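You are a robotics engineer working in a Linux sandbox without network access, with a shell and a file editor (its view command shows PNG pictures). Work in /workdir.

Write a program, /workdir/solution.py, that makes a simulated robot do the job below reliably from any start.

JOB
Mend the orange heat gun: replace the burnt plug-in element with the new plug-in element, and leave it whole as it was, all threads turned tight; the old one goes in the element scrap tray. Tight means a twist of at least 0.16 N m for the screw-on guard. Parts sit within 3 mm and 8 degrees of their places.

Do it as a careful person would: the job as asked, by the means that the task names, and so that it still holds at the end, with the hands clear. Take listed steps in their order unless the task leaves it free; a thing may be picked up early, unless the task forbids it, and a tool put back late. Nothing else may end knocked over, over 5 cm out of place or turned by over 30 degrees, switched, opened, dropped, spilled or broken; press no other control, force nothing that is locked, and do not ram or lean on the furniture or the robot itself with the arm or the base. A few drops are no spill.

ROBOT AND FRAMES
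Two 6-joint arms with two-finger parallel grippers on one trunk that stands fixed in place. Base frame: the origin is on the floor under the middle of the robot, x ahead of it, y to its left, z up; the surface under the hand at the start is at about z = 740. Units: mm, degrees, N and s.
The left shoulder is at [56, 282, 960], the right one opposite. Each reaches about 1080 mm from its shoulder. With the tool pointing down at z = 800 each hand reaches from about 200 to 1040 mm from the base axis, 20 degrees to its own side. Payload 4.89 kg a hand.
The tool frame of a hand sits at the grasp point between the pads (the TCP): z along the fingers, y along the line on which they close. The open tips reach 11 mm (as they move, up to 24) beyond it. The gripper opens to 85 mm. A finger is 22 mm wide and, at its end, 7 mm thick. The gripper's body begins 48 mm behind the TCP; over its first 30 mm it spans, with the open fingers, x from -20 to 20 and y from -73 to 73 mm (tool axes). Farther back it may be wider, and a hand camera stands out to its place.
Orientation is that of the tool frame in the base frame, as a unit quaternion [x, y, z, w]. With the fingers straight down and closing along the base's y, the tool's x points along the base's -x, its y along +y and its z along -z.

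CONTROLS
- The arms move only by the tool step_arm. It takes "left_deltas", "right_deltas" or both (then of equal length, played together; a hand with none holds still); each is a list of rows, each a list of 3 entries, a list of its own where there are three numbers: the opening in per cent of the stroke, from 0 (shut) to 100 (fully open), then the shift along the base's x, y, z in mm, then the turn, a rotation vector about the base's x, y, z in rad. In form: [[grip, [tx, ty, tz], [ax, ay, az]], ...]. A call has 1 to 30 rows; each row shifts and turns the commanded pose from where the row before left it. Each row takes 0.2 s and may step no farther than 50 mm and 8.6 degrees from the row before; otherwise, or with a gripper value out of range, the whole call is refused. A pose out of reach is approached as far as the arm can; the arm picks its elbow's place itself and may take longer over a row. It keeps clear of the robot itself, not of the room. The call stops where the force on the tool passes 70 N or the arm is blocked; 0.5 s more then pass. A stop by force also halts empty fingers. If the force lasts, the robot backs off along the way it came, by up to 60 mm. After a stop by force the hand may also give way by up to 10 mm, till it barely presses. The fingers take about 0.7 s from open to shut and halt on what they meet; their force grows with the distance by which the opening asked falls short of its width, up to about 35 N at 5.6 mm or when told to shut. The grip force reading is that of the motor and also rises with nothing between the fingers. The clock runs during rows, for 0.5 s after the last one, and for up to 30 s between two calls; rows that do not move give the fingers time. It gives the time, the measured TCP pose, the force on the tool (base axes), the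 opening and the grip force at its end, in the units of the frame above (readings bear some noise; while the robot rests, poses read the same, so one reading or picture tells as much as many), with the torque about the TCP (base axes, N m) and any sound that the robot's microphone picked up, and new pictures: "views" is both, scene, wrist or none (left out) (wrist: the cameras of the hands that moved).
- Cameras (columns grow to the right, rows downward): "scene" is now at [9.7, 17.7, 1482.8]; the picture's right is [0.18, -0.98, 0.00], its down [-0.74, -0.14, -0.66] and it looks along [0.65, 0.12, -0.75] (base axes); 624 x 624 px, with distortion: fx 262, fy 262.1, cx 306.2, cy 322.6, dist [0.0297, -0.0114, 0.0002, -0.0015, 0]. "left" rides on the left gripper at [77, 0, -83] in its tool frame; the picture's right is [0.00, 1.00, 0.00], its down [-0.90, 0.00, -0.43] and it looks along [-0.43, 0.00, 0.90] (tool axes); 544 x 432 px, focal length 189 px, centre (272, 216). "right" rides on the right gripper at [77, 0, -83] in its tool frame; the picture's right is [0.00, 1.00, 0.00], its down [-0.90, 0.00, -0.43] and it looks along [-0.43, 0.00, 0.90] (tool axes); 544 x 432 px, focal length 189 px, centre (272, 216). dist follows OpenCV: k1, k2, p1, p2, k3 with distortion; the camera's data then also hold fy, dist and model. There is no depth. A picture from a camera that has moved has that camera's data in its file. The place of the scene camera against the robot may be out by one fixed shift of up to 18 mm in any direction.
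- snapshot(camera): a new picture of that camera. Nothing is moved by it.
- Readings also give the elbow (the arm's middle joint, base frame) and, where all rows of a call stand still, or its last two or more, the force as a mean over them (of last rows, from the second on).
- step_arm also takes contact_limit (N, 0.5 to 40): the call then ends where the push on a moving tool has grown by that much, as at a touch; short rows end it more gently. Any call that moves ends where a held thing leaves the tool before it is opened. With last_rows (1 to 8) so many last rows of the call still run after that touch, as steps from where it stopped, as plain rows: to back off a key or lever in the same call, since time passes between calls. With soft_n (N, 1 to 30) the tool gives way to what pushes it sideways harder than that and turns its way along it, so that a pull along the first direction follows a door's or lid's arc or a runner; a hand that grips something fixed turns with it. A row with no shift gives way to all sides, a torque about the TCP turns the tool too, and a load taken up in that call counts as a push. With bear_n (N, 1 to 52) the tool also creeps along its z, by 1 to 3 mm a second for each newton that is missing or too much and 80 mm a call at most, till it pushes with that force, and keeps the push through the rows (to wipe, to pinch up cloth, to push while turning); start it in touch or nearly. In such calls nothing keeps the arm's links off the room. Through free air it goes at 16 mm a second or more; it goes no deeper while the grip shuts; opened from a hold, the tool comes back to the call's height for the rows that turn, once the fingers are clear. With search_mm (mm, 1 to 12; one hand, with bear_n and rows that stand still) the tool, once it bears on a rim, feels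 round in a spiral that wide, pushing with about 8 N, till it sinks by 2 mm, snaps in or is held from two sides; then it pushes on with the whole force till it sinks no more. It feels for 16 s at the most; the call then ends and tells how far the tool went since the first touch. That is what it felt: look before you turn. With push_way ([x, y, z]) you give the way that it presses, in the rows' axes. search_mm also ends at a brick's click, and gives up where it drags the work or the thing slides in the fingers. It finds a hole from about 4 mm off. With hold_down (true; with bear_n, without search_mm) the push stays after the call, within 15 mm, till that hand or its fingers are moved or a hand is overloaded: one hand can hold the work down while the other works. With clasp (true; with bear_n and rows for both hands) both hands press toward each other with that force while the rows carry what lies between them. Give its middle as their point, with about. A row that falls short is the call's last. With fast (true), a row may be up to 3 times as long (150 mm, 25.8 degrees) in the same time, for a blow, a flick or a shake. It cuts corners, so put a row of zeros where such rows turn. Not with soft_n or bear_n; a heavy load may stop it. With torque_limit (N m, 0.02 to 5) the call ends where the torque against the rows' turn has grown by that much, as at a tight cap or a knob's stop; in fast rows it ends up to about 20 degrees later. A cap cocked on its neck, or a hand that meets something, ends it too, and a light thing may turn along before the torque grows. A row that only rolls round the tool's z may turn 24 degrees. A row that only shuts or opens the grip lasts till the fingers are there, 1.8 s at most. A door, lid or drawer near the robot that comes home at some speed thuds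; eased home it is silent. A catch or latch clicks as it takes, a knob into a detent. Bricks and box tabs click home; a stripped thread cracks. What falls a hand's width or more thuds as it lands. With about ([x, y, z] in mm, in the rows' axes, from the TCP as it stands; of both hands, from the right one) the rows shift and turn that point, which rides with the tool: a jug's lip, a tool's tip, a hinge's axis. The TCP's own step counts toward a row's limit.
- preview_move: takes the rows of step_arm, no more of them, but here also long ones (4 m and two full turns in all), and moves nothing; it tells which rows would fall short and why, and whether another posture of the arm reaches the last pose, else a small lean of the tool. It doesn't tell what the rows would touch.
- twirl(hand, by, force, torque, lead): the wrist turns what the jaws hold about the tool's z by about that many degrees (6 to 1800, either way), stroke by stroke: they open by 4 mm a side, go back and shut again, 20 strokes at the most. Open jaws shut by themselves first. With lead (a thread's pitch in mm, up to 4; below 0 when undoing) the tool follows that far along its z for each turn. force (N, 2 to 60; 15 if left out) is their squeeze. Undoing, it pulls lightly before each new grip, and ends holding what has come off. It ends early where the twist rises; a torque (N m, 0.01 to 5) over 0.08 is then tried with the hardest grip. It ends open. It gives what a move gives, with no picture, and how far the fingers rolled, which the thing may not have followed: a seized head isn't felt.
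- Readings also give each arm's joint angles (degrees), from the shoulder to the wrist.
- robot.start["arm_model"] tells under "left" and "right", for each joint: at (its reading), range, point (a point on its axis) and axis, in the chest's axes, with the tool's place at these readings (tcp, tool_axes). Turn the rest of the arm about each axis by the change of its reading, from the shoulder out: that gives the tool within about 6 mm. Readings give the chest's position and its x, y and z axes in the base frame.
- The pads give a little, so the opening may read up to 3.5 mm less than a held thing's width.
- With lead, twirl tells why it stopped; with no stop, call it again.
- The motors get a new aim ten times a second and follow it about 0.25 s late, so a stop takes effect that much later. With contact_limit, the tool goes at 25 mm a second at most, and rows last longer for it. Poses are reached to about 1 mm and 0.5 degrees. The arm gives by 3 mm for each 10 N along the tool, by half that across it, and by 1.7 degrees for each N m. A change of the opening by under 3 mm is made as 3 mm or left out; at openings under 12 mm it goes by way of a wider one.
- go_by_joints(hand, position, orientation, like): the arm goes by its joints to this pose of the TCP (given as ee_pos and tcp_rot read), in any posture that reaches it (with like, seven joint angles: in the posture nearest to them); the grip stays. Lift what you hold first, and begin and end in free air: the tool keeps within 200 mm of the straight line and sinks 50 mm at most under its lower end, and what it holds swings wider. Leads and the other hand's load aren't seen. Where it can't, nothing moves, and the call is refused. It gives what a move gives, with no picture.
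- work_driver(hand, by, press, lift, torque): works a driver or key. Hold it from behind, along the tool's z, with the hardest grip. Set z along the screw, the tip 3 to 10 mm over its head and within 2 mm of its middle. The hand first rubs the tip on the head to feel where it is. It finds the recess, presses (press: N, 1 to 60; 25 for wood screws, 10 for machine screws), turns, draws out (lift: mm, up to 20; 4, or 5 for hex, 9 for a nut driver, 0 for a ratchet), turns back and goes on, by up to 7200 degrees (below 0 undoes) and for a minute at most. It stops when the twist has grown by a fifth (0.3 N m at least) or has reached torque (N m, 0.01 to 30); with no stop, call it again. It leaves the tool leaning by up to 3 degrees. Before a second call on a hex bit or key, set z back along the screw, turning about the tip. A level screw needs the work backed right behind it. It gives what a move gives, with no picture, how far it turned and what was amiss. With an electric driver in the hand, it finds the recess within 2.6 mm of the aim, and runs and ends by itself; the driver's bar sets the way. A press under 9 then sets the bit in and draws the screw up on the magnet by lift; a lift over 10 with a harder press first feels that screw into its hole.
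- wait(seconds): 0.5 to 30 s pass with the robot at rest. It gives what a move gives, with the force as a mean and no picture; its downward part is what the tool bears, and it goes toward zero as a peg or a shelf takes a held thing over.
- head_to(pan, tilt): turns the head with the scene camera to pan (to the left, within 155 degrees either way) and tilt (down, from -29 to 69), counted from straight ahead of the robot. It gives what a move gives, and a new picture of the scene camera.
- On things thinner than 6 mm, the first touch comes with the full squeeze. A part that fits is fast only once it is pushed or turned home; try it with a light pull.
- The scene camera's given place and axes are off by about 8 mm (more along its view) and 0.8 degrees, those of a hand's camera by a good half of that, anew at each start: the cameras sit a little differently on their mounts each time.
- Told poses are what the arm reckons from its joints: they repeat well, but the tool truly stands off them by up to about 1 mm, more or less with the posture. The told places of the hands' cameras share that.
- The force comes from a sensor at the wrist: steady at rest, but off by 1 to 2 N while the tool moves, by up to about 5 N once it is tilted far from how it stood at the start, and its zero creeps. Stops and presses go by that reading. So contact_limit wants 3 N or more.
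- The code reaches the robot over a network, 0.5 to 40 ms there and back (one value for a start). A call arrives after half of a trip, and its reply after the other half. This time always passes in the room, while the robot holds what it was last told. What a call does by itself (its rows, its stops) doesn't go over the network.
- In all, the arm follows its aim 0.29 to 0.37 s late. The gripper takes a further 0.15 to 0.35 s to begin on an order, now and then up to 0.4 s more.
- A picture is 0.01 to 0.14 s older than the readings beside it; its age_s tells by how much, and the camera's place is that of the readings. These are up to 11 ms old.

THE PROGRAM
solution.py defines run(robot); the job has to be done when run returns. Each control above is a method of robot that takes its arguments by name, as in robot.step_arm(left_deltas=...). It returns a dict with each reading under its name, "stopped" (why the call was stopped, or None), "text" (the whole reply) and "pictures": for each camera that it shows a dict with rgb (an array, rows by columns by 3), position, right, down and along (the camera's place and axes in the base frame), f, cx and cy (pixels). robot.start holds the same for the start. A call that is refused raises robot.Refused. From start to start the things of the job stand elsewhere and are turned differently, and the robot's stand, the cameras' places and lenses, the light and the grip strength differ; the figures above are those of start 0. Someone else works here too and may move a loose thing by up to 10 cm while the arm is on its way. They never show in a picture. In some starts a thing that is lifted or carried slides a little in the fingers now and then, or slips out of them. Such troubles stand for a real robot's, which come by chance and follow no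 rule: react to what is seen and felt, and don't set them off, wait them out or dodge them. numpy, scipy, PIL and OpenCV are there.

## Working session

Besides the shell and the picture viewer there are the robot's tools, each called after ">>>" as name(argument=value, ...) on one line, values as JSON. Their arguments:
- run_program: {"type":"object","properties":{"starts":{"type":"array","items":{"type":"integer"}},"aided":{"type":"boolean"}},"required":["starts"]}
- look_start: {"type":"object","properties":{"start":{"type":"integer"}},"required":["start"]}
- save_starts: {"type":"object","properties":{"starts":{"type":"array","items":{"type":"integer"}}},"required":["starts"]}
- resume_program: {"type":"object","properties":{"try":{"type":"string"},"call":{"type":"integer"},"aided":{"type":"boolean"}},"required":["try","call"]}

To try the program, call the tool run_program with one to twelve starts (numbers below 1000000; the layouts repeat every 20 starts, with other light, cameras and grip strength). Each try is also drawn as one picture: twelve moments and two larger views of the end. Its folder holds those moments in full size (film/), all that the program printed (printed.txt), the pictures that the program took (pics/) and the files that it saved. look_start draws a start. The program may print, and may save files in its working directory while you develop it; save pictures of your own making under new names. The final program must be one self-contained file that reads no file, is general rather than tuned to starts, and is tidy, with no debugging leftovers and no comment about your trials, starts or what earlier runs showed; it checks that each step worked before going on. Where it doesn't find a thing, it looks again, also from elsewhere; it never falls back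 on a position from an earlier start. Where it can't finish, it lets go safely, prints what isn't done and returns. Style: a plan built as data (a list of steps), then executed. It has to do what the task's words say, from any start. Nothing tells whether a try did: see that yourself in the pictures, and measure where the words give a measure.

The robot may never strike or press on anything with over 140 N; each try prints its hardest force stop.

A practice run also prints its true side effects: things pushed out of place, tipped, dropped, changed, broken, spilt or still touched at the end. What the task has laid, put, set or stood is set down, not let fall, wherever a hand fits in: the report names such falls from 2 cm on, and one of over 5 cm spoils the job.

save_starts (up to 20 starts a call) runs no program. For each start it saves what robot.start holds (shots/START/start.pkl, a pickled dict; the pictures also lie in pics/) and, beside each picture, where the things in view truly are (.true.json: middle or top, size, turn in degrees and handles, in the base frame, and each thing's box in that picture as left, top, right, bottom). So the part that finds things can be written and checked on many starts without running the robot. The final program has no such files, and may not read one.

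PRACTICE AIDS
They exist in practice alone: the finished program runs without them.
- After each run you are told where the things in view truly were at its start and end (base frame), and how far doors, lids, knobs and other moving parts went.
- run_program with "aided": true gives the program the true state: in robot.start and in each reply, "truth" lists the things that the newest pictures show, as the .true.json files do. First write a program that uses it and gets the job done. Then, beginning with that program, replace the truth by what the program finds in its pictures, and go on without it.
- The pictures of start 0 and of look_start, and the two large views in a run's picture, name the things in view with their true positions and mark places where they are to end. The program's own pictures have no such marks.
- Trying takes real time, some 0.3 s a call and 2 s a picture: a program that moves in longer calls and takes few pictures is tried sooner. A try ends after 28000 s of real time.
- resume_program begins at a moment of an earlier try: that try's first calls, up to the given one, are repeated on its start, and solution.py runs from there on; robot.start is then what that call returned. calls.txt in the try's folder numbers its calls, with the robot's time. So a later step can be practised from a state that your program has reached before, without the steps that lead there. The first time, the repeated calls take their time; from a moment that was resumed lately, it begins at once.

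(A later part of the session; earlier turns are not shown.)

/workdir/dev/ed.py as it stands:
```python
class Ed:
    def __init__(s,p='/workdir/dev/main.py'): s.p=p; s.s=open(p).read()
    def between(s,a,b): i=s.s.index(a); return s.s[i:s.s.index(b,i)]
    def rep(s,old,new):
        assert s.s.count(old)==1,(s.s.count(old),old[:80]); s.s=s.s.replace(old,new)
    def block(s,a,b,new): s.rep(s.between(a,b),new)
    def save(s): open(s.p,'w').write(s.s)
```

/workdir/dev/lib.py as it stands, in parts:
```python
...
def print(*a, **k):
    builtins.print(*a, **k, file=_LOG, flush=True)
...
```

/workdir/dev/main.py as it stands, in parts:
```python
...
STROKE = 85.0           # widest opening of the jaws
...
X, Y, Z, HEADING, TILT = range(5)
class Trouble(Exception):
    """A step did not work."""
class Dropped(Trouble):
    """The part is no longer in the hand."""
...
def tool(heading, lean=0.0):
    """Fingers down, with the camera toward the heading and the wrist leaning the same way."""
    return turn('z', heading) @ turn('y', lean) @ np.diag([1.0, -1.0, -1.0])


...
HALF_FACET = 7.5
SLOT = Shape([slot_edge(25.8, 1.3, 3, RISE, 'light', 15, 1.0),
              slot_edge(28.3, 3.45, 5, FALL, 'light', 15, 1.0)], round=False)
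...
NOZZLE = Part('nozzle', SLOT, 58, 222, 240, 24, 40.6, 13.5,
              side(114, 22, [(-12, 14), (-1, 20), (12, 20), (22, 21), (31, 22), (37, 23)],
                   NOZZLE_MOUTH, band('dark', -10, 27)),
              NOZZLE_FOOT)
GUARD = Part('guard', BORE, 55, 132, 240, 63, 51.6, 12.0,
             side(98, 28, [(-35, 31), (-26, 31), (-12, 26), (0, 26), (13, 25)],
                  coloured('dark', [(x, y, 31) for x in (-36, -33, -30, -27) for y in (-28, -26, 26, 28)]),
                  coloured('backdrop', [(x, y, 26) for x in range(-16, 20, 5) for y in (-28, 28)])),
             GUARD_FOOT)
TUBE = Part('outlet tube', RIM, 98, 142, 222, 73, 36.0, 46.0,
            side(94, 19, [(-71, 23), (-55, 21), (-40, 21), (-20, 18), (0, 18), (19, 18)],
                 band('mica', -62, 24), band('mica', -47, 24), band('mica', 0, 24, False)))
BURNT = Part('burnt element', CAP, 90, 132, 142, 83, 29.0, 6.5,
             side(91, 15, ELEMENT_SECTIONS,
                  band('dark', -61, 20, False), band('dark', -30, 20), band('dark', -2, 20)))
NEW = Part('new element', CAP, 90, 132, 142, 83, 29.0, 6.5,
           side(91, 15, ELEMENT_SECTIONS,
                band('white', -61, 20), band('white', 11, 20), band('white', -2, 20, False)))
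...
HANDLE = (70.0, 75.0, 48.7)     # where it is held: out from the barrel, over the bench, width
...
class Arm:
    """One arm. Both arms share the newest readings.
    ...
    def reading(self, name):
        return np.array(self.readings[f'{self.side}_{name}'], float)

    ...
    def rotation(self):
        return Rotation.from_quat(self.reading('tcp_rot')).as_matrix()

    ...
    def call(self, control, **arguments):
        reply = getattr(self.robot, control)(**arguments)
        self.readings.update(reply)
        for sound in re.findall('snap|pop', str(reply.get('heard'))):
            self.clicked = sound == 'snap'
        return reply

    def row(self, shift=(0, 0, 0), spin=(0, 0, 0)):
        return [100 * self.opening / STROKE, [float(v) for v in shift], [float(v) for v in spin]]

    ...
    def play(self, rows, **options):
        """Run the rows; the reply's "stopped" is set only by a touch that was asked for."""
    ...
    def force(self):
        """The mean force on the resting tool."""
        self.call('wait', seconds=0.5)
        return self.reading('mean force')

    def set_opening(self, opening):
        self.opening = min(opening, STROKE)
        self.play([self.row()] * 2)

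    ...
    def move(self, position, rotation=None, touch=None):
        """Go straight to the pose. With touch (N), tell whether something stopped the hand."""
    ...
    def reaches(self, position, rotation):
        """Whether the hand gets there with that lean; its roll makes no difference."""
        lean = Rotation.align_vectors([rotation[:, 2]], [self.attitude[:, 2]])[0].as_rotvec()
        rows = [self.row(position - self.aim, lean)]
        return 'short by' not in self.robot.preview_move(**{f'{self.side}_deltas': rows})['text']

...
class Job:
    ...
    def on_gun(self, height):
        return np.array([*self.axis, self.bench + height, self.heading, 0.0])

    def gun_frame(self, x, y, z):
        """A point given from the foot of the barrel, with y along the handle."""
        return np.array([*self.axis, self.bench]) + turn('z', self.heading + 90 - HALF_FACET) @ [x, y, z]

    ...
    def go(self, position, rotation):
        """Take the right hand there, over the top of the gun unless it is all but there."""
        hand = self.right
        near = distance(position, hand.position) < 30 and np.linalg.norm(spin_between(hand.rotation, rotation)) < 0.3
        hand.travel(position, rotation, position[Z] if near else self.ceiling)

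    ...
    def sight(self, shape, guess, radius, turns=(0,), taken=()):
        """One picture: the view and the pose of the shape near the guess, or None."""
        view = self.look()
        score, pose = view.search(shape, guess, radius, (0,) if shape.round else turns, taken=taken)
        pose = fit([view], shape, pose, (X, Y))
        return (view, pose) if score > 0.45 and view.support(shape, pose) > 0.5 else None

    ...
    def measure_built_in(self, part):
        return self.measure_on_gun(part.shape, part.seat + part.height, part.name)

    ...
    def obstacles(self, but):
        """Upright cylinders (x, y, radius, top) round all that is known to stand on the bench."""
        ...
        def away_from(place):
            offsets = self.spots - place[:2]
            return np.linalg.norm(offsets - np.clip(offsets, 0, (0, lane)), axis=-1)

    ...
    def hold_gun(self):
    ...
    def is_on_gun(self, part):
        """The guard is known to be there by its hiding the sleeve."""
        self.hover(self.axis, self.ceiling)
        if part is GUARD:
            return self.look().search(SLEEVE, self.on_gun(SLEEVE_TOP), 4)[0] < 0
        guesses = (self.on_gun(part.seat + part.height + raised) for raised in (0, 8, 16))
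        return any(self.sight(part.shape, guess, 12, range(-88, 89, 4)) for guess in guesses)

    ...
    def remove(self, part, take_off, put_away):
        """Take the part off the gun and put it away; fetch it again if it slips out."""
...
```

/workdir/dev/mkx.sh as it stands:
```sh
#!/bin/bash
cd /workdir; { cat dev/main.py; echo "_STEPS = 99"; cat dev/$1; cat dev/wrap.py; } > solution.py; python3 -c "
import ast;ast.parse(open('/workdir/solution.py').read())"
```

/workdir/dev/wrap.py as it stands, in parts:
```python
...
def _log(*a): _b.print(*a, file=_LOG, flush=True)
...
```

>>> run_program(starts=[82,83,90], aided=true)

```text
start 82: the program ran to its end; ended at 270 s after 440 calls; force stops 0; side effects: none; picture: runs/058_start82/film.png
truly, at the start (base frame, mm): flanged outlet tube middle [600.0, 120.0, 931.0], turned -90.0 degrees; new plug-in element middle [680.0, -50.0, 788.0], turned -90.0 degrees; screw-on guard middle [600.0, 120.0, 899.0], turned -90.0 degrees; wide nozzle middle [600.0, 120.0, 991.0], turned -90.0 degrees; element scrap tray top [515.0, -209.0, 744.0], turned -98.0 degrees; stripped gun body middle [600.0, 185.0, 815.0], turned -90.0 degrees; hot end leaflet middle [791.0, 304.0, 873.0], turned -85.0 degrees
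truly, at the end (base frame, mm): flanged outlet tube middle [599.0, 119.0, 931.0], turned -90.0 degrees; new plug-in element middle [680.0, -50.0, 788.0], turned -90.0 degrees; screw-on guard middle [599.0, 120.0, 899.0], turned -90.0 degrees; wide nozzle middle [195.0, 148.0, 754.0], turned -106.0 degrees; element scrap tray top [515.0, -209.0, 744.0], turned -98.0 degrees; stripped gun body middle [599.0, 185.0, 815.0], turned -90.0 degrees; hot end leaflet middle [791.0, 304.0, 873.0], turned -85.0 degrees; element scrap tray middle [515.0, -209.0, 757.0], turned -98.0 degrees; guide pillar middle [605.0, 645.0, 777.0], turned -90.0 degrees
The nozzle has slipped out of the fingers.
Looking for the nozzle on the bench.
Could not pull the nozzle off: the right hand cannot reach [ 209.  145. 1084.].
Not done: pull the nozzle off; unscrew the guard; lift the tube and its sleeve off; pull the burnt element out and scrap it; plug the new element in; put the tube and its sleeve back; screw the guard on tight; push the nozzle on; let go of the gun; check the gun; take the hands away.

start 83: the program ran to its end; ended at 883 s after 542 calls; force stops 0; side effects: none; picture: runs/058_start83/film.png
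truly, at the start (base frame, mm): flanged outlet tube middle [600.0, 170.0, 931.0], turned -90.0 degrees; new plug-in element middle [680.0, 0.0, 788.0], turned -90.0 degrees; screw-on guard middle [600.0, 170.0, 899.0], turned -90.0 degrees; wide nozzle middle [600.0, 170.0, 991.0], turned -90.0 degrees; element scrap tray top [514.0, -15.0, 744.0], turned -77.0 degrees; stripped gun body middle [600.0, 235.0, 815.0], turned -90.0 degrees; element scrap tray middle [514.0, -15.0, 757.0], turned -77.0 degrees
truly, at the end (base frame, mm): flanged outlet tube middle [600.0, 169.0, 931.0], turned -91.0 degrees; new plug-in element middle [600.0, 170.0, 917.0], turned -90.0 degrees; screw-on guard middle [600.0, 170.0, 900.0], turned -91.0 degrees; wide nozzle middle [600.0, 169.0, 991.0], turned 89.0 degrees; burnt plug-in element middle [515.0, -16.0, 789.0], turned -90.0 degrees; element scrap tray top [514.0, -15.0, 744.0], turned -77.0 degrees; stripped gun body middle [600.0, 235.0, 815.0], turned -90.0 degrees; hot end leaflet middle [808.0, 394.0, 873.0], turned -87.0 degrees; element scrap tray middle [514.0, -15.0, 757.0], turned -77.0 degrees; guide pillar middle [605.0, 695.0, 777.0], turned -90.0 degrees
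The nozzle has slipped out of the fingers.
Looking for the nozzle on the bench.
The heat gun is mended.

start 90: the program ran to its end; ended at 274 s after 398 calls; force stops 0; side effects: rg nozzle on the floor; picture: runs/058_start90/film.png
truly, at the start (base frame, mm): flanged outlet tube middle [650.0, 70.0, 931.0], turned -90.0 degrees; new plug-in element middle [730.0, -100.0, 788.0], turned -90.0 degrees; screw-on guard middle [650.0, 70.0, 899.0], turned -90.0 degrees; wide nozzle middle [650.0, 70.0, 991.0], turned -90.0 degrees; element scrap tray top [634.0, -241.0, 744.0], turned -117.0 degrees; stripped gun body middle [650.0, 135.0, 815.0], turned -90.0 degrees
truly, at the end (base frame, mm): flanged outlet tube middle [649.0, 70.0, 931.0], turned -90.0 degrees; new plug-in element middle [730.0, -100.0, 788.0], turned -90.0 degrees; screw-on guard middle [649.0, 70.0, 899.0], turned -90.0 degrees; wide nozzle middle [296.0, 34.0, 14.0], turned -56.0 degrees; element scrap tray top [634.0, -241.0, 744.0], turned -117.0 degrees; stripped gun body middle [649.0, 135.0, 815.0], turned -90.0 degrees; hot end leaflet middle [845.0, 410.0, 873.0], turned -80.0 degrees; element scrap tray middle [634.0, -241.0, 757.0], turned -117.0 degrees; guide pillar middle [655.0, 595.0, 777.0], turned -90.0 degrees
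The nozzle has slipped out of the fingers.
Looking for the nozzle on the bench.
Could not pull the nozzle off: the nozzle is not to be seen.
Not done: pull the nozzle off; unscrew the guard; lift the tube and its sleeve off; pull the burnt element out and scrap it; plug the new element in; put the tube and its sleeve back; screw the guard on tight; push the nozzle on; let go of the gun; check the gun; take the hands away.
```

```bash
cd /workdir; grep -n -A14 "^> take_fallen" runs/058_start82/log.txt | cut -c1-330 | head -30; grep -E "look_down_on" runs/058_start82/log.txt | cut -c1-200;  sed -n '/TEST AIM/,/< lower_onto/p' runs/058_start83/log.txt | cut -c1-150
```

```text
343:> take_fallen nozzle [208.99 145.79 740. 160. 0. ] 22 [160. 340.]
344-  #425 preview right hand would fall short: row 1 (row 1: the arm would meet the other arm; short by 132.0 mm and 0.0 degrees; another posture of the arm reaches the last pose)
345-  #426 preview right hand would fall short: row 1 (row 1: the arm would meet the other arm; short by 139.0 mm and 0.0 degrees; another posture of the arm reaches the last pose)
346-  #427 preview right hand would fall short: row 1 (row 1: the arm would meet the other arm; short by 144.0 mm and 0.0 degrees; another posture of the arm reaches the last pose)
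347-  #428 preview right hand would fall short: row 1 (row 1: the arm would meet the other arm; short by 150.0 mm and 0.0 degrees; another posture of the arm reaches the last pose)
348-  #429 preview right hand would fall short: row 1 (row 1: the arm would meet the other arm; short by 154.0 mm and 0.0 degrees; another posture of the arm reaches the last pose)
349-  #430 preview right hand would fall short: row 1 (row 1: the arm would meet the other arm; short by 159.0 mm and 0.0 degrees; another posture of the arm reaches the last pose)
350-  #431 preview right hand would fall short: row 1 (row 1: the arm would meet the other arm; short by 164.0 mm and 0.0 degrees; another posture of the arm reaches the last pose)
351-  #432 preview right hand would fall short: row 1 (row 1: the arm would meet the other arm; short by 170.0 mm and 0.0 degrees; another posture of the arm reaches the last pose)
352-  #433 [260] r step_ p=[336.1 180.0 1083.9] h=173.0 z=[-0.2 0.0] j7=60.5 f=[0.4 -0.2 -0.1] w=66.8 e=[127.3 34.8 -0.4][0.0 0.2 13.0] ## right hand out of reach, approached as far as the arm can: row 5 (row 5: the arm would meet the other arm; short by 8.0 mm and 1.0 degrees)
353-  #434 [261] r step_ p=[336.5 180.1 1084.6] h=173.0 z=[-0.1 0.0] j7=60.5 f=[0.5 0.0 -0.1] w=66.8 e=[127.7 34.9 0.3][0.0 0.1 13.0] ## right hand out of reach, approached as far as the arm can: row 1 (row 1: the arm would meet the other arm; short by 33.0 mm and 3.0 degrees)
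354-  #435 [263] r step_ p=[336.5 180.1 1084.6] h=173.0 z=[-0.1 0.0] j7=60.5 f=[0.5 0.0 0.2] w=84.8 e=[0.0 0.0 0.0][-0.0 -0.0 -0.0] 
355-  #437 [264] r step_ p=[336.6 180.1 1084.7] h=-82.6 z=[-0.4 -0.1] j7=-43.9 f=[-0.1 -0.1 -0.1] w=84.8 e=[0.1 0.0 0.1][-0.1 0.3 -0.0] 
356-  #438 [267] r step_ p=[447.4 -79.0 1124.2] h=-82.7 z=[-0.0 0.2] j7=-71.1 f=[0.0 0.0 -0.2] w=84.8 e=[0.5 -0.2 -0.1][0.2 0.0 -0.1] 
357-  #439 [269] l step_ p=[599.2 191.3 815.5] h=90.0 z=[0.0 -28.8] j7=-93.3 f=[-0.3 -1.0 0.8] w=72.0 
< look_down_on nozzle -> (0.79 [208.99 145.79 740. 160. 0. ]) T[nozzle [195, 148, 754] top 785 yaw -106 tilt 114]
< look_down_on nozzle -> (0.55 [578.5 86.93 740. 200. 0. ]) T[nozzle [195, 148, 754] top 785 yaw -106 tilt 114]
< look_down_on nozzle -> (0.43 [752.91 106.42 740. 344. 0. ]) T[nozzle [195, 148, 754] top 785 yaw -106 tilt 114]
< look_down_on nozzle -> (-1.00 [620.99 293.17 740.25 300. 0. ]) T[nozzle [195, 148, 754] top 785 yaw -106 tilt 114]
< look_down_on nozzle -> (-1.00 [676.99 300.17 740.25 280. 0. ]) T[nozzle [195, 148, 754] top 785 yaw -106 tilt 114]
< look_down_on nozzle -> (0.47 [ 168.88 -202.38 740. 96. 0. ]) T[nozzle [195, 148, 754] top 785 yaw -106 tilt 114]
< look_down_on nozzle -> (0.56 [623.71 90.36 740. 336. 0. ]) T[nozzle [195, 148, 754] top 785 yaw -106 tilt 114]
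< look_down_on nozzle -> (-1.00 [578.99 328.17 740.25 340. 0. ]) T[nozzle [195, 148, 754] top 785 yaw -106 tilt 114]
< look_down_on nozzle -> (0.42 [175.45 29.67 740. 96. 0. ]) T[nozzle [195, 148, 754] top 785 yaw -106 tilt 114]
< look_down_on nozzle -> (0.54 [621.77 97.09 740. 312. 0. ]) T[nozzle [195, 148, 754] top 785 yaw -106 tilt 114]
< look_down_on nozzle -> (-0.00 [366.23 247.05 740. 184. 0. ]) T[nozzle [195, 148, 754] top 785 yaw -106 tilt 114]
< look_down_on nozzle -> (-1.00 [655.99 349.17 740.25 100. 0. ]) T[nozzle [195, 148, 754] top 785 yaw -106 tilt 114]
< look_down_on nozzle -> (-1.00 [522.99 370.17 740.25 180. 0. ]) T[nozzle [195, 148, 754] top 785 yaw -106 tilt 114]
TEST AIM [-0.13 -2.4   0.    0.    0.  ]
  #463 [694] r step_* p=[601.1 169.1 1052.1] h=-82.1 z=[0.2 -0.1] j7=-60.0 f=[0.5 0.0 0.8] w=51.1 e=[0.1 -0.1 -0.1][-0.0 -0.2 0.2] 
  #464 [695] r step_ p=[601.2 166.3 1051.9] h=-82.7 z=[0.2 -0.1] j7=-59.6 f=[0.2 0.3 0.0] w=51.1 e=[0.4 -0.6 -0.3][-0.1 -0.2 -0.3] 
  #465 [699] r step_* p=[601.0 166.7 995.0] h=-82.7 z=[0.2 -0.1] j7=-59.6 f=[0.6 0.2 0.7] w=51.1 ## stopped in row 3 (right hand): TOUCH
  #466 [700] r step_ p=[600.9 166.8 1009.5] h=-82.7 z=[0.1 -0.1] j7=-59.6 f=[0.6 0.0 -0.3] w=51.1 e=[-0.1 0.1 0.5][-0.0 0.2 -0.0] 
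  #467 [701] r step_ p=[601.0 168.9 1009.4] h=-82.1 z=[-0.4 -0.1] j7=-60.1 f=[0.2 -0.4 -0.1] w=51.1 e=[0.2 0.0 0.3][-0.1 0.4 0.3] 
  #468 [704] r step_* p=[600.7 169.1 943.1] h=-82.1 z=[-0.3 -0.0] j7=-60.1 f=[0.4 -0.3 2.0] w=51.1 ## stopped in row 3 (right hand): TOUCH
< lower_onto guard -> True T[guard [600, 170, 906] top 933 yaw -93 tilt 0]
```

```bash
cd /workdir; for f in runs/03[0-9]_*/log.txt runs/04[0-6]_*/log.txt; do if grep -q "^> find_dropped" $f && ! grep -q "TEST" $f; then echo "== $f $(grep -m1 '< measure_on_gun slot' $f | cut -c25-42)"; grep -E "^> find_dropped|^< retrieve|^< find_lying|^< is_on_gun|left the tool" $f | cut -c1-130 | head -6; fi; done 2>/dev/null | head -150
```

```text
== runs/032_start0/log.txt  [ 601.42 118.9 10
> find_dropped nozzle
< retrieve nozzle -> [483.16 -91.57 798.42 2.65 0. ] T[nozzle [443, 13, 754] top 785 yaw 130 tilt 114]
== runs/032_start10/log.txt  [ 648.74 69.56 10
> find_dropped nozzle
== runs/033_start0/log.txt  [ 601.46 119.04 1
> find_dropped nozzle
< find_lying nozzle -> [364.75 66.9 740. 56. 0. ] T[nozzle [370, 78, 754] top 785 yaw 146 tilt 114]
  #156 [235] r step_ p=[370.6 74.1 800.9] h=90.2 z=[-0.2 49.4] j7=131.2 f=[-0.8 0.4 -0.4] w=31.8 ## stopped in row 4 (right hand):
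== runs/033_start10/log.txt  [ 648.7 69.66 102
> find_dropped nozzle
< find_lying nozzle -> [ 433.4 -133.4 740. 24. 0. ] T[nozzle [445, -125, 754] top 785 yaw 117 tilt 114]
< retrieve nozzle -> [ 411.46 47.93 799.88 -171.19 0. ] T[nozzle [413, 49, 769] top 798 yaw -179 tilt 0]
> find_dropped guard
< find_lying guard -> [533.36 -29.88 740. 64. 0. ] T[guard [533, -43, 769] top 808 yaw -29 tilt 98]
< retrieve guard -> [452.84 -82.93 796.88 -82.29 0. ] T[guard [454, -82, 767] top 795 yaw -11 tilt 0]
== runs/033_start4/log.txt  [ 598.97 69.22 10
> find_dropped nozzle
< find_lying nozzle -> [ 441.53 -223.35 740. 320. 0. ] T[nozzle [452, -232, 754] top 785 yaw -129 tilt 114]
< retrieve nozzle -> [395.58 -60.66 799.49 5.94 0. ] T[nozzle [396, -60, 769] top 798 yaw -2 tilt 0]
> find_dropped guard
< retrieve guard -> [ 362.59 -139.13 796.49 -82.48 0. ] T[guard [364, -138, 767] top 795 yaw 3 tilt 0]
> find_dropped outlet tube
== runs/034_start0/log.txt  [ 601.52 118.95 1
> find_dropped nozzle
< retrieve nozzle -> [ 371.28 -12.88 798.4 -113.09 0. ] T[nozzle [370, -13, 769] top 798 yaw -121 tilt 0]
> find_dropped guard
< retrieve guard -> [ 368.6 -115.14 795.4 -82.53 0. ] T[guard [367, -115, 767] top 795 yaw -15 tilt 0]
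> find_dropped outlet tube
< find_lying outlet tube -> [ 362.86 -331.19 740. 272. 0. ] T[tube [361, -307, 761] top 792 yaw 164 tilt 94]
== runs/034_start16/log.txt  [ 700.34 167.71 1
> find_dropped nozzle
== runs/034_start4/log.txt  [ 599.01 69.28 10
> find_dropped nozzle
< retrieve nozzle -> [ 390.46 -124. 799.86 -122.68 0. ] T[nozzle [392, -124, 769] top 798 yaw -130 tilt 0]
> find_dropped guard
== runs/034_start5/log.txt  [ 599.29 219.35 1
> find_dropped nozzle
< retrieve nozzle -> [ 332.65 16.29 798.11 -155.53 0. ] T[nozzle [334, 17, 769] top 798 yaw -163 tilt 0]
> find_dropped guard
< retrieve guard -> [371.43 -54.97 795.11 -82.72 0. ] T[guard [372, -55, 767] top 795 yaw -42 tilt 0]
> find_dropped outlet tube
< find_lying outlet tube -> [ 421.77 -237.78 740. 256. 0. ] T[tube [429, -215, 761] top 792 yaw 149 tilt 94]
== runs/035_start18/log.txt  [ 651.76 119.2 10
  #105 [248] r step_* p=[652.4 119.4 1031.5] h=-82.6 z=[-0.1 0.1] j7=-64.8 f=[0.6 -0.1 -0.8] w=21.8 ## stopped in row 4 (right han
> find_dropped guard
< is_on_gun guard -> True T[guard [651, 120, 905] top 933 yaw 5 tilt 0]
== runs/036_start45/log.txt  [ 600.48 218.62 1
  #245 [403] r step_ p=[445.8 -156.2 1000.3] h=-82.3 z=[0.3 0.2] j7=-79.9 f=[0.1 -0.2 1.0] w=24.8 ## stopped in row 5 (right hand)
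> find_dropped outlet tube
< retrieve outlet tube -> [ 451.61 -154.91 838.36 -82.43 0. ] 
== runs/037_start50/log.txt  [ 649.52 70.24 10
  #99 [241] r step_* p=[648.9 70.3 973.6] h=-82.5 z=[-0.3 -0.2] j7=-67.8 f=[1.1 0.0 -1.0] w=35.6 ## stopped in row 2 (right hand):
> find_dropped guard
< is_on_gun guard -> True 
== runs/041_start2/log.txt  [ 601.18 120.44 1
< find_lying guard -> [ 380.09 -157.58 740. 272. 0. ] T[guard [378, -145, 769] top 805 yaw -62 tilt 98]
> find_dropped guard
< find_lying guard -> [ 375.09 -140.11 740. 88. 0. ] T[guard [372, -153, 768] top 808 yaw 146 tilt 97]
< retrieve guard -> [ 378.24 -135.86 795.93 -82.53 0. ] T[guard [377, -137, 767] top 795 yaw -101 tilt 0]
== runs/043_start67/log.txt  [ 601.11 68.99 10
  #290 [471] r step_ p=[400.7 -214.9 965.4] h=-82.6 z=[0.0 -0.2] j7=-85.9 f=[0.0 0.1 0.5] w=0.0 ## heard: thud | stopped in row 5 
> find_dropped outlet tube
< find_lying outlet tube -> [ 491.15 -203.79 740. 8. 0. ] 
< find_lying outlet tube -> [ 491.32 -204.88 740. 8. 0. ] 
< find_lying outlet tube -> [ 491.28 -205.19 740. 8. 0. ] 
< find_lying outlet tube -> [ 491.21 -205. 740. 8. 0. ] 
```

```bash
cd /workdir; cat > dev/x_map.py <<'E'
def run(robot):
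    rd=dict(robot.start); rd.update(robot.wait(seconds=0.5)); hand=Arm(robot,'right',rd); left=Arm(robot,'left',rd)
    hand.move([450,-50,1084],tool(-82))
    def grid():
        print('left elbow', rd['left_elbow'])
        for y in (100,180,260,340,420):
            print(y, [ ''.join('#' if hand.reaches(np.array([x,y,z]),tool(-82)) else '.' for z in (770,900,990,1084)) for x in (220,300,380,460)])
    grid()
    left.set_opening(72); left.move(left.position-150*left.rotation[:,2]); left.move([520,420,1150],tool(90)); grid()
    left.move([380,720,1200],tool(90)); grid()
    robot.snapshot(camera='scene')
E
cat dev/main.py dev/x_map.py > solution.py
```

```text
(no output)
```

>>> resume_program(try="047_start82", call=79)

```text
start 82: the program ran to its end; ended at 101 s after 247 calls; force stops 0; side effects: none; picture: runs/059_start82/film.png
truly, at the start (base frame, mm): flanged outlet tube middle [600.0, 120.0, 931.0], turned -90.0 degrees; new plug-in element middle [680.0, -50.0, 788.0], turned -90.0 degrees; screw-on guard middle [600.0, 120.0, 899.0], turned -90.0 degrees; wide nozzle middle [600.0, 120.0, 991.0], turned -90.0 degrees; element scrap tray top [515.0, -209.0, 744.0], turned -98.0 degrees; stripped gun body middle [600.0, 185.0, 815.0], turned -90.0 degrees; hot end leaflet middle [791.0, 304.0, 873.0], turned -85.0 degrees
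truly, at the end (base frame, mm): flanged outlet tube middle [598.0, 119.0, 931.0], turned -90.0 degrees; new plug-in element middle [680.0, -50.0, 788.0], turned -90.0 degrees; screw-on guard middle [599.0, 120.0, 899.0], turned -90.0 degrees; wide nozzle middle [414.0, 7.0, 754.0], turned -70.0 degrees; element scrap tray top [515.0, -209.0, 744.0], turned -98.0 degrees; element scrap tray middle [515.0, -209.0, 757.0], turned -98.0 degrees; stripped gun body middle [599.0, 185.0, 815.0], turned -90.0 degrees
left elbow [254.0, 422.9, 1337.9]
100 ['####', '####', '####', '####']
180 ['##..', '##..', '####', '####']
260 ['....', '##..', '##..', '...#']
340 ['....', '##..', '#...', '....']
420 ['....', '#...', '....', '....']
left elbow [12.1, 397.9, 1382.0]
100 ['####', '####', '####', '####']
180 ['####', '####', '####', '####']
260 ['...#', '####', '####', '####']
340 ['....', '####', '###.', '###.']
420 ['.##.', '###.', '##..', '....']
left elbow [31.8, 355.2, 1378.9]
100 ['####', '####', '####', '####']
180 ['###.', '####', '####', '####']
260 ['....', '####', '####', '####']
340 ['....', '....', '####', '###.']
420 ['....', '....', '##..', '....']
```

```bash
cd /workdir; cat > solution.py <<'E'
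import numpy as np, cv2
def run(robot):
    r=robot.start
    print(r['clock'], r['right_ee_pos'], r['right_width'], r['right_wrist_force'], r.get('stopped'))
    for cam in ('right',):
        r=robot.snapshot(camera=cam)
        print([(o['name'][:14],o['centre'],o['foot_top_z'],o['tilt']) for o in r.get('truth') or [] if 'centre' in o and any(k in o['name'] for k in ('guard',))])
E
```

```text
(no output)
```

>>> resume_program(try="047_start90", call=127, aided=true)

```text
start 90: the program ran to its end; ended at 283 s after 1 calls; force stops 0; side effects: rg body is still touched; rg guard is still touched; picture: runs/060_start90/film.png
truly, at the start (base frame, mm): flanged outlet tube middle [650.0, 70.0, 931.0], turned -90.0 degrees; new plug-in element middle [730.0, -100.0, 788.0], turned -90.0 degrees; screw-on guard middle [650.0, 70.0, 899.0], turned -90.0 degrees; wide nozzle middle [650.0, 70.0, 991.0], turned -90.0 degrees; element scrap tray top [634.0, -241.0, 744.0], turned -117.0 degrees; stripped gun body middle [650.0, 135.0, 815.0], turned -90.0 degrees
truly, at the end (base frame, mm): flanged outlet tube middle [650.0, 70.0, 931.0], turned -90.0 degrees; mica sleeve middle [650.0, 69.0, 902.0], turned -90.0 degrees; new plug-in element middle [730.0, -100.0, 788.0], turned -90.0 degrees; screw-on guard middle [406.0, -214.0, 768.0], turned -92.0 degrees; wide nozzle middle [425.0, 0.0, 769.0], turned -94.0 degrees; element scrap tray top [634.0, -241.0, 744.0], turned -117.0 degrees; stripped gun body middle [650.0, 135.0, 815.0], turned -90.0 degrees; element scrap tray middle [634.0, -241.0, 757.0], turned -117.0 degrees; hot end leaflet middle [845.0, 410.0, 873.0], turned -80.0 degrees
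282.7 [405.6, -214.6, 805.1] 51.1 [0.2, 0.0, 0.0] None
[('screw-on guard', [406.0, -214.0, 768.0], [740.0, 796.0], 0)]
```

```bash
cd /workdir; cat > /tmp/p.py <<'E'
import sys; sys.path.insert(0,'/workdir/dev')
from ed import Ed
e=Ed()
e.block("# Upright cylinders (x, y, radius, top) round the gun","\n\ndef underside",'''# Upright cylinders (x, y, radius, top) round the gun with its stand, and round the left hand on its handle.
GUN_BULK = [(0, 0, 32, 290), (0, 0, 52, 75)] + [(0, y, 32, 110) for y in (40, 80, 120, 160)]
LEFT_HAND_BULK = [(-40, 102, 32, 600), (40, 102, 32, 600)] + [(0, y, 48, 600) for y in (140, 190, 240)]
''')
e.rep('''    def obstacles(self, but):
        """Upright cylinders (x, y, radius, top) round all that is known to stand on the bench."""
        cylinders = [(*self.gun_frame(x, y, 0)[:2], *size) for x, y, *size in GUN_BULK]
''','''    def obstacles(self, but, left_hand):
        """Upright cylinders (x, y, radius, top) round all that is known to stand on the bench."""
        bulk = GUN_BULK + LEFT_HAND_BULK if left_hand else GUN_BULK
        cylinders = [(*self.gun_frame(x, y, 0)[:2], *size) for x, y, *size in bulk]
''')
e.rep("cylinders = self.obstacles(but)\n","cylinders = self.obstacles(but, self.gun_held)\n")
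e.rep("for cylinder in self.obstacles(part)])","for cylinder in self.obstacles(part, left_hand=True)])")
e.rep("away_from(self.left.reading('elbow')) - 350,","away_from(self.left_elbow) - 350,")
e.rep("        self.gun_held = False\n        self.guard_loose","        self.gun_held = False\n        self.left_elbow = None              # where it is while the gun is held\n        self.guard_loose")
e.rep('''        self.left.opening = 72.0
        self.left.move([self.axis[X] - 80, self.axis[Y] + 300, self.bench + 410], tool(90))
''','''        self.make_way(300)
''')
e.block("    def hold_gun(self):","    # ---- gripping and carrying",'''    def hold_gun(self):
        for _ in range(3):
            if self.grip_handle(check=True):
                return
            self.heading = self.measure_built_in(NOZZLE)[HEADING]
        raise Trouble('the left hand does not get round the handle')

    def hold_gun_again(self):
        if not (self.gun_held or self.grip_handle(check=False)):
            raise Trouble('the left hand does not get round the handle')

    def grip_handle(self, check):
        """False if the hand meets something, or if a check of the nozzle shows that the gun has been moved."""
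        hand, (out, height, width) = self.left, HANDLE
        rotation = tool(self.heading + 180 - HALF_FACET, 30)
        handle, along, across = self.gun_frame(0, out, height), rotation[:, 2], rotation[:, 1]
        hand.move(handle - 150 * along, rotation)
        hand.move(handle - 75 * along, rotation)
        self.gun_held = True
        moved = check and not self.sight(SLOT, self.on_gun(NOZZLE.seat + NOZZLE.height), 3)
        if moved or hand.move(handle, rotation, touch=8):
            self.let_go_of_gun()
            return False
        unloaded = hand.force()
        hand.set_opening(0)
        for _ in range(4):
            strain = (hand.force() - unloaded) @ across
            if abs(strain) < 1.5:
                break
            hand.play([hand.row(0.15 * strain * across)])
        if abs(hand.width - width) > 4:
            raise Trouble('the left hand did not get hold of the handle')
        self.left_elbow = hand.reading('elbow')
        return True

    def let_go_of_gun(self):
        if self.gun_held:
            self.left.set_opening(HANDLE_OPENING)
            self.left.move(self.left.position - 150 * self.left.rotation[:, 2])
            self.gun_held = False

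    def make_way(self, aside):
        """Take the left hand up, and that far to the left of the gun."""
        self.let_go_of_gun()
        self.left.opening = HANDLE_OPENING
        self.left.move([self.axis[X] - 80, self.axis[Y] + aside, self.bench + 410], tool(90))

''')
e.rep("HANDLE = (70.0, 75.0, 48.7)     # where it is held: out from the barrel, over the bench, width\n","HANDLE = (70.0, 75.0, 48.7)     # where it is held: out from the barrel, over the bench, width\nHANDLE_OPENING = 72.0\n")
e.rep('''not self.is_on_gun(part):
            self.places[part]''','''not self.is_on_gun(part):
            self.make_way(460)
            self.places[part]''')
e.rep('''                else:
                    take_off(self, part)
                put_away(self, part)
                return
''','''                else:
                    self.hold_gun_again()
                    take_off(self, part)
                put_away(self, part)
                self.hold_gun_again()
                return
''')
e.rep("            if part not in self.places:\n                self.remove(part, take_off, Job.park)","            if part not in self.places or not self.gun_held:\n                self.remove(part, take_off, Job.park)")
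e.rep("[(0.62, None)]","[(FAIR_MATCH, None)]")
e.rep("GOOD_MATCH = 0.8        # score at which a lying part is taken for found\n","GOOD_MATCH = 0.8        # score at which a lying part is taken for found\nFAIR_MATCH = 0.68       # score that will do where there is no better find\n")
e.rep("        for station in (near[:2] + (0, 70), *(middle[:2] + [(-40, 50), (-60, 250), (0, -180), (170, 0)])):\n",
      "        stations = middle[:2] + [(-40, 50), (-60, 250), (0, -180), (170, 0), (0, 400)]\n        for station in (near[:2] + (0, 70), *stations):\n")
e.rep("np.array([*middle, 0, 0]), 430,","np.array([*middle, 0, 0]), 500,")
e.save()
E
python3 /tmp/p.py; cat > dev/x_edge.py <<'E'

# throwaway: leave parts lying in the near-left zone, and aim the guard badly, to practise the recovery
_rng = np.random.default_rng(); _set_down = Job.set_down; _lower = Job.lower_onto
_off = {[NOZZLE, GUARD, TUBE, BURNT][_rng.integers(4)]}; _on = {[NOZZLE, GUARD, TUBE, NEW][_rng.integers(4)]}
def _fall(job):
    hand, part = job.right, job.hold.part
    job.make_way(460)
    x, y = _rng.uniform(330, 440), job.axis[1] + _rng.uniform(20, 130); y = min(y, 290)
    _log('TEST DROP', part.name, x, y)
    job.go(np.array([x, y, job.bench + 190]), tool(-90)); hand.move([x, y, job.bench + 30 + part.grip], tool(-90, 50))
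    hand.set_opening(STROKE); hand.call('wait', seconds=2)
    hand.move([x, y - 60, job.bench + 220]); hand.move(hand.aim, tool(job.heading))
    job.go(job.gun_frame(-150, -150, 300), tool(job.heading))
    raise Dropped('test')
def _drop(job, pose):
    if job.hold.part not in _off: return _set_down(job, pose)
    _off.remove(job.hold.part); _fall(job)
def _aim(job, part, seat):
    if part in _on:
        _on.remove(part); _fall(job)
    if part is GUARD:
        a = np.radians(_rng.uniform(0, 360)); off = 2.4 * np.array([np.cos(a), np.sin(a), 0, 0, 0]); _log('TEST AIM', off)
        seat = seat + off
    return _lower(job, part, seat)
Job.set_down = _drop; Job.lower_onto = _aim
E
dev/mkx.sh x_edge.py; python3 -m pyflakes dev/main.py 2>/dev/null; awk 'length>120' dev/main.py
```

```text
(no output)
```

>>> run_program(starts=[82,83,90,16,5,7], aided=true)

```text
start 82: the program ran to its end; ended at 1039 s after 841 calls; force stops 0; side effects: none; picture: runs/061_start82/film.png
truly, at the start (base frame, mm): flanged outlet tube middle [600.0, 120.0, 931.0], turned -90.0 degrees; new plug-in element middle [680.0, -50.0, 788.0], turned -90.0 degrees; screw-on guard middle [600.0, 120.0, 899.0], turned -90.0 degrees; wide nozzle middle [600.0, 120.0, 991.0], turned -90.0 degrees; element scrap tray top [515.0, -209.0, 744.0], turned -98.0 degrees; stripped gun body middle [600.0, 185.0, 815.0], turned -90.0 degrees; hot end leaflet middle [791.0, 304.0, 873.0], turned -85.0 degrees
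truly, at the end (base frame, mm): flanged outlet tube middle [599.0, 120.0, 931.0], turned -78.0 degrees; new plug-in element middle [599.0, 120.0, 917.0], turned -90.0 degrees; screw-on guard middle [599.0, 120.0, 899.0], turned 174.0 degrees; wide nozzle middle [599.0, 120.0, 991.0], turned -91.0 degrees; burnt plug-in element middle [514.0, -209.0, 789.0], turned -90.0 degrees; element scrap tray top [515.0, -209.0, 744.0], turned -98.0 degrees; stripped gun body middle [599.0, 185.0, 815.0], turned -90.0 degrees; hot end leaflet middle [791.0, 304.0, 873.0], turned -85.0 degrees; element scrap tray middle [515.0, -209.0, 757.0], turned -98.0 degrees; guide pillar middle [605.0, 645.0, 777.0], turned -90.0 degrees
The guard has slipped out of the fingers.
Looking for the guard on the bench.
The guard has slipped out of the fingers.
Looking for the guard on the bench.
Putting the nozzle down to grip it afresh.
The heat gun is mended.

start 83: the program ran to its end; ended at 1030 s after 697 calls; force stops 0; side effects: none; picture: runs/061_start83/film.png
truly, at the start (base frame, mm): flanged outlet tube middle [600.0, 170.0, 931.0], turned -90.0 degrees; new plug-in element middle [680.0, 0.0, 788.0], turned -90.0 degrees; screw-on guard middle [600.0, 170.0, 899.0], turned -90.0 degrees; wide nozzle middle [600.0, 170.0, 991.0], turned -90.0 degrees; element scrap tray top [514.0, -15.0, 744.0], turned -77.0 degrees; stripped gun body middle [600.0, 235.0, 815.0], turned -90.0 degrees; element scrap tray middle [514.0, -15.0, 757.0], turned -77.0 degrees
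truly, at the end (base frame, mm): flanged outlet tube middle [601.0, 170.0, 931.0], turned 77.0 degrees; new plug-in element middle [601.0, 170.0, 917.0], turned -90.0 degrees; screw-on guard middle [601.0, 170.0, 900.0], turned -91.0 degrees; wide nozzle middle [601.0, 170.0, 991.0], turned -92.0 degrees; burnt plug-in element middle [512.0, -15.0, 789.0], turned 164.0 degrees; element scrap tray top [514.0, -15.0, 744.0], turned -77.0 degrees; stripped gun body middle [601.0, 235.0, 815.0], turned -90.0 degrees; hot end leaflet middle [808.0, 394.0, 873.0], turned -87.0 degrees; element scrap tray middle [514.0, -15.0, 757.0], turned -77.0 degrees; guide pillar middle [605.0, 695.0, 777.0], turned -90.0 degrees
The burnt element has slipped out of the fingers.
Looking for the burnt element on the bench.
The outlet tube has slipped out of the fingers.
Looking for the outlet tube on the bench.
The heat gun is mended.

start 90: the program ran to its end; ended at 433 s after 540 calls; force stops 0; side effects: rg nozzle is still touched; picture: runs/061_start90/film.png
truly, at the start (base frame, mm): flanged outlet tube middle [650.0, 70.0, 931.0], turned -90.0 degrees; new plug-in element middle [730.0, -100.0, 788.0], turned -90.0 degrees; screw-on guard middle [650.0, 70.0, 899.0], turned -90.0 degrees; wide nozzle middle [650.0, 70.0, 991.0], turned -90.0 degrees; element scrap tray top [634.0, -241.0, 744.0], turned -117.0 degrees; stripped gun body middle [650.0, 135.0, 815.0], turned -90.0 degrees
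truly, at the end (base frame, mm): flanged outlet tube middle [649.0, 70.0, 931.0], turned -90.0 degrees; new plug-in element middle [730.0, -100.0, 788.0], turned -90.0 degrees; screw-on guard middle [649.0, 70.0, 899.0], turned -90.0 degrees; wide nozzle middle [121.0, -49.0, 154.0], turned 114.0 degrees; element scrap tray top [634.0, -241.0, 744.0], turned -117.0 degrees; guide pillar middle [655.0, 595.0, 777.0], turned -90.0 degrees; guide pillar middle [655.0, 645.0, 777.0], turned -90.0 degrees; element scrap tray middle [634.0, -241.0, 757.0], turned -117.0 degrees; locating ring middle [550.0, 645.0, 749.0], turned -90.0 degrees; sprue bush middle [655.0, 695.0, 762.0], turned -90.0 degrees; stripped gun body middle [649.0, 135.0, 815.0], turned -90.0 degrees; hot end leaflet middle [845.0, 410.0, 873.0], turned -80.0 degrees; ejector pin middle [655.0, 745.0, 774.0], turned -90.0 degrees; core insert middle [570.0, 725.0, 750.0], turned -90.0 degrees
The nozzle has slipped out of the fingers.
Looking for the nozzle on the bench.
Could not pull the nozzle off: the nozzle is not to be seen.
Not done: pull the nozzle off; unscrew the guard; lift the tube and its sleeve off; pull the burnt element out and scrap it; plug the new element in; put the tube and its sleeve back; screw the guard on tight; push the nozzle on; let go of the gun; check the gun; take the hands away.

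start 16: the program ran to its end; ended at 493 s after 381 calls; force stops 0; side effects: none; picture: runs/061_start16/film.png
truly, at the start (base frame, mm): flanged outlet tube middle [700.0, 170.0, 931.0], turned -90.0 degrees; new plug-in element middle [780.0, 0.0, 788.0], turned -90.0 degrees; screw-on guard middle [700.0, 170.0, 899.0], turned -90.0 degrees; wide nozzle middle [700.0, 170.0, 991.0], turned -90.0 degrees; element scrap tray top [614.0, -12.0, 744.0], turned 90.0 degrees
truly, at the end (base frame, mm): flanged outlet tube middle [539.0, -170.0, 789.0], turned -90.0 degrees; mica sleeve middle [539.0, -170.0, 760.0], turned -90.0 degrees; new plug-in element middle [780.0, 0.0, 788.0], turned -90.0 degrees; screw-on guard middle [460.0, -36.0, 767.0], turned -91.0 degrees; wide nozzle middle [476.0, 99.0, 769.0], turned -91.0 degrees; burnt plug-in element middle [439.0, -247.0, 785.0], turned 101.0 degrees; element scrap tray top [614.0, -12.0, 744.0], turned 90.0 degrees; element scrap tray middle [614.0, -12.0, 757.0], turned 90.0 degrees; guide pillar middle [705.0, 695.0, 777.0], turned -90.0 degrees; guide pillar middle [705.0, 745.0, 777.0], turned -90.0 degrees; locating ring middle [600.0, 745.0, 749.0], turned -90.0 degrees; stripped gun body middle [700.0, 235.0, 815.0], turned -90.0 degrees; sprue bush middle [705.0, 795.0, 762.0], turned -90.0 degrees; core insert middle [620.0, 825.0, 750.0], turned -90.0 degrees
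The burnt element has slipped out of the fingers.
Looking for the burnt element on the bench.
Looking for the burnt element on the bench.
Looking for the burnt element on the bench.
Looking for the burnt element on the bench.
Looking for the burnt element on the bench.
Looking for the burnt element on the bench.
Looking for the burnt element on the bench.
Looking for the burnt element on the bench.
Could not pull the burnt element out and scrap it: the views of the burnt element do not agree.
Not done: pull the burnt element out and scrap it; plug the new element in; put the tube and its sleeve back; screw the guard on tight; push the nozzle on; let go of the gun; check the gun; take the hands away.

start 5: the program ran to its end; ended at 967 s after 681 calls; force stops 0; side effects: none; picture: runs/061_start5/film.png
truly, at the start (base frame, mm): flanged outlet tube middle [600.0, 220.0, 931.0], turned -90.0 degrees; new plug-in element middle [680.0, 50.0, 788.0], turned -90.0 degrees; screw-on guard middle [600.0, 220.0, 899.0], turned -90.0 degrees; wide nozzle middle [600.0, 220.0, 991.0], turned -90.0 degrees; element scrap tray top [504.0, 18.0, 744.0], turned -84.0 degrees; element scrap tray middle [504.0, 18.0, 757.0], turned -84.0 degrees
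truly, at the end (base frame, mm): flanged outlet tube middle [598.0, 220.0, 931.0], turned 78.0 degrees; new plug-in element middle [599.0, 221.0, 917.0], turned 52.0 degrees; screw-on guard middle [599.0, 221.0, 899.0], turned -92.0 degrees; wide nozzle middle [598.0, 220.0, 991.0], turned -92.0 degrees; burnt plug-in element middle [504.0, 18.0, 789.0], turned -90.0 degrees; element scrap tray top [504.0, 18.0, 744.0], turned -84.0 degrees; stripped gun body middle [599.0, 286.0, 815.0], turned -90.0 degrees; hot end leaflet middle [792.0, 550.0, 873.0], turned -93.0 degrees; element scrap tray middle [504.0, 18.0, 757.0], turned -84.0 degrees; guide pillar middle [605.0, 745.0, 777.0], turned -90.0 degrees
The outlet tube has slipped out of the fingers.
Looking for the outlet tube on the bench.
The new element has slipped out of the fingers.
Looking for the new element on the bench.
The heat gun is mended.

start 7: the program ran to its end; ended at 361 s after 240 calls; force stops 1, the hardest at 70 N; side effects: none; picture: runs/061_start7/film.png
truly, at the start (base frame, mm): flanged outlet tube middle [600.0, 70.0, 931.0], turned -90.0 degrees; new plug-in element middle [680.0, -100.0, 788.0], turned -90.0 degrees; screw-on guard middle [600.0, 70.0, 899.0], turned -90.0 degrees; wide nozzle middle [600.0, 70.0, 991.0], turned -90.0 degrees; element scrap tray top [563.0, -222.0, 744.0], turned -67.0 degrees; stripped gun body middle [600.0, 135.0, 815.0], turned -90.0 degrees
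truly, at the end (base frame, mm): flanged outlet tube middle [601.0, 70.0, 931.0], turned -90.0 degrees; mica sleeve middle [601.0, 70.0, 902.0], turned -90.0 degrees; new plug-in element middle [680.0, -100.0, 788.0], turned -90.0 degrees; screw-on guard middle [434.0, 265.0, 767.0], turned -104.0 degrees; wide nozzle middle [420.0, -81.0, 769.0], turned -90.0 degrees; element scrap tray top [563.0, -222.0, 744.0], turned -67.0 degrees; guide pillar middle [605.0, 595.0, 777.0], turned -90.0 degrees; guide pillar middle [605.0, 645.0, 777.0], turned -90.0 degrees; element scrap tray middle [563.0, -222.0, 757.0], turned -67.0 degrees; locating ring middle [500.0, 645.0, 749.0], turned -90.0 degrees; stripped gun body middle [601.0, 135.0, 815.0], turned -90.0 degrees; sprue bush middle [605.0, 695.0, 762.0], turned -90.0 degrees; ejector pin middle [605.0, 745.0, 774.0], turned -90.0 degrees; core insert middle [520.0, 725.0, 750.0], turned -90.0 degrees
The guard has slipped out of the fingers.
Looking for the guard on the bench.
Could not unscrew the guard: the right arm was stopped: stopped in row 1 (right hand): the force on the tool passed its limit at 70 N (the readings are from after the stop); the commanded pose is now the measured one.
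Not done: unscrew the guard; lift the tube and its sleeve off; pull the burnt element out and scrap it; plug the new element in; put the tube and its sleeve back; screw the guard on tight; push the nozzle on; let go of the gun; check the gun; take the hands away.
```

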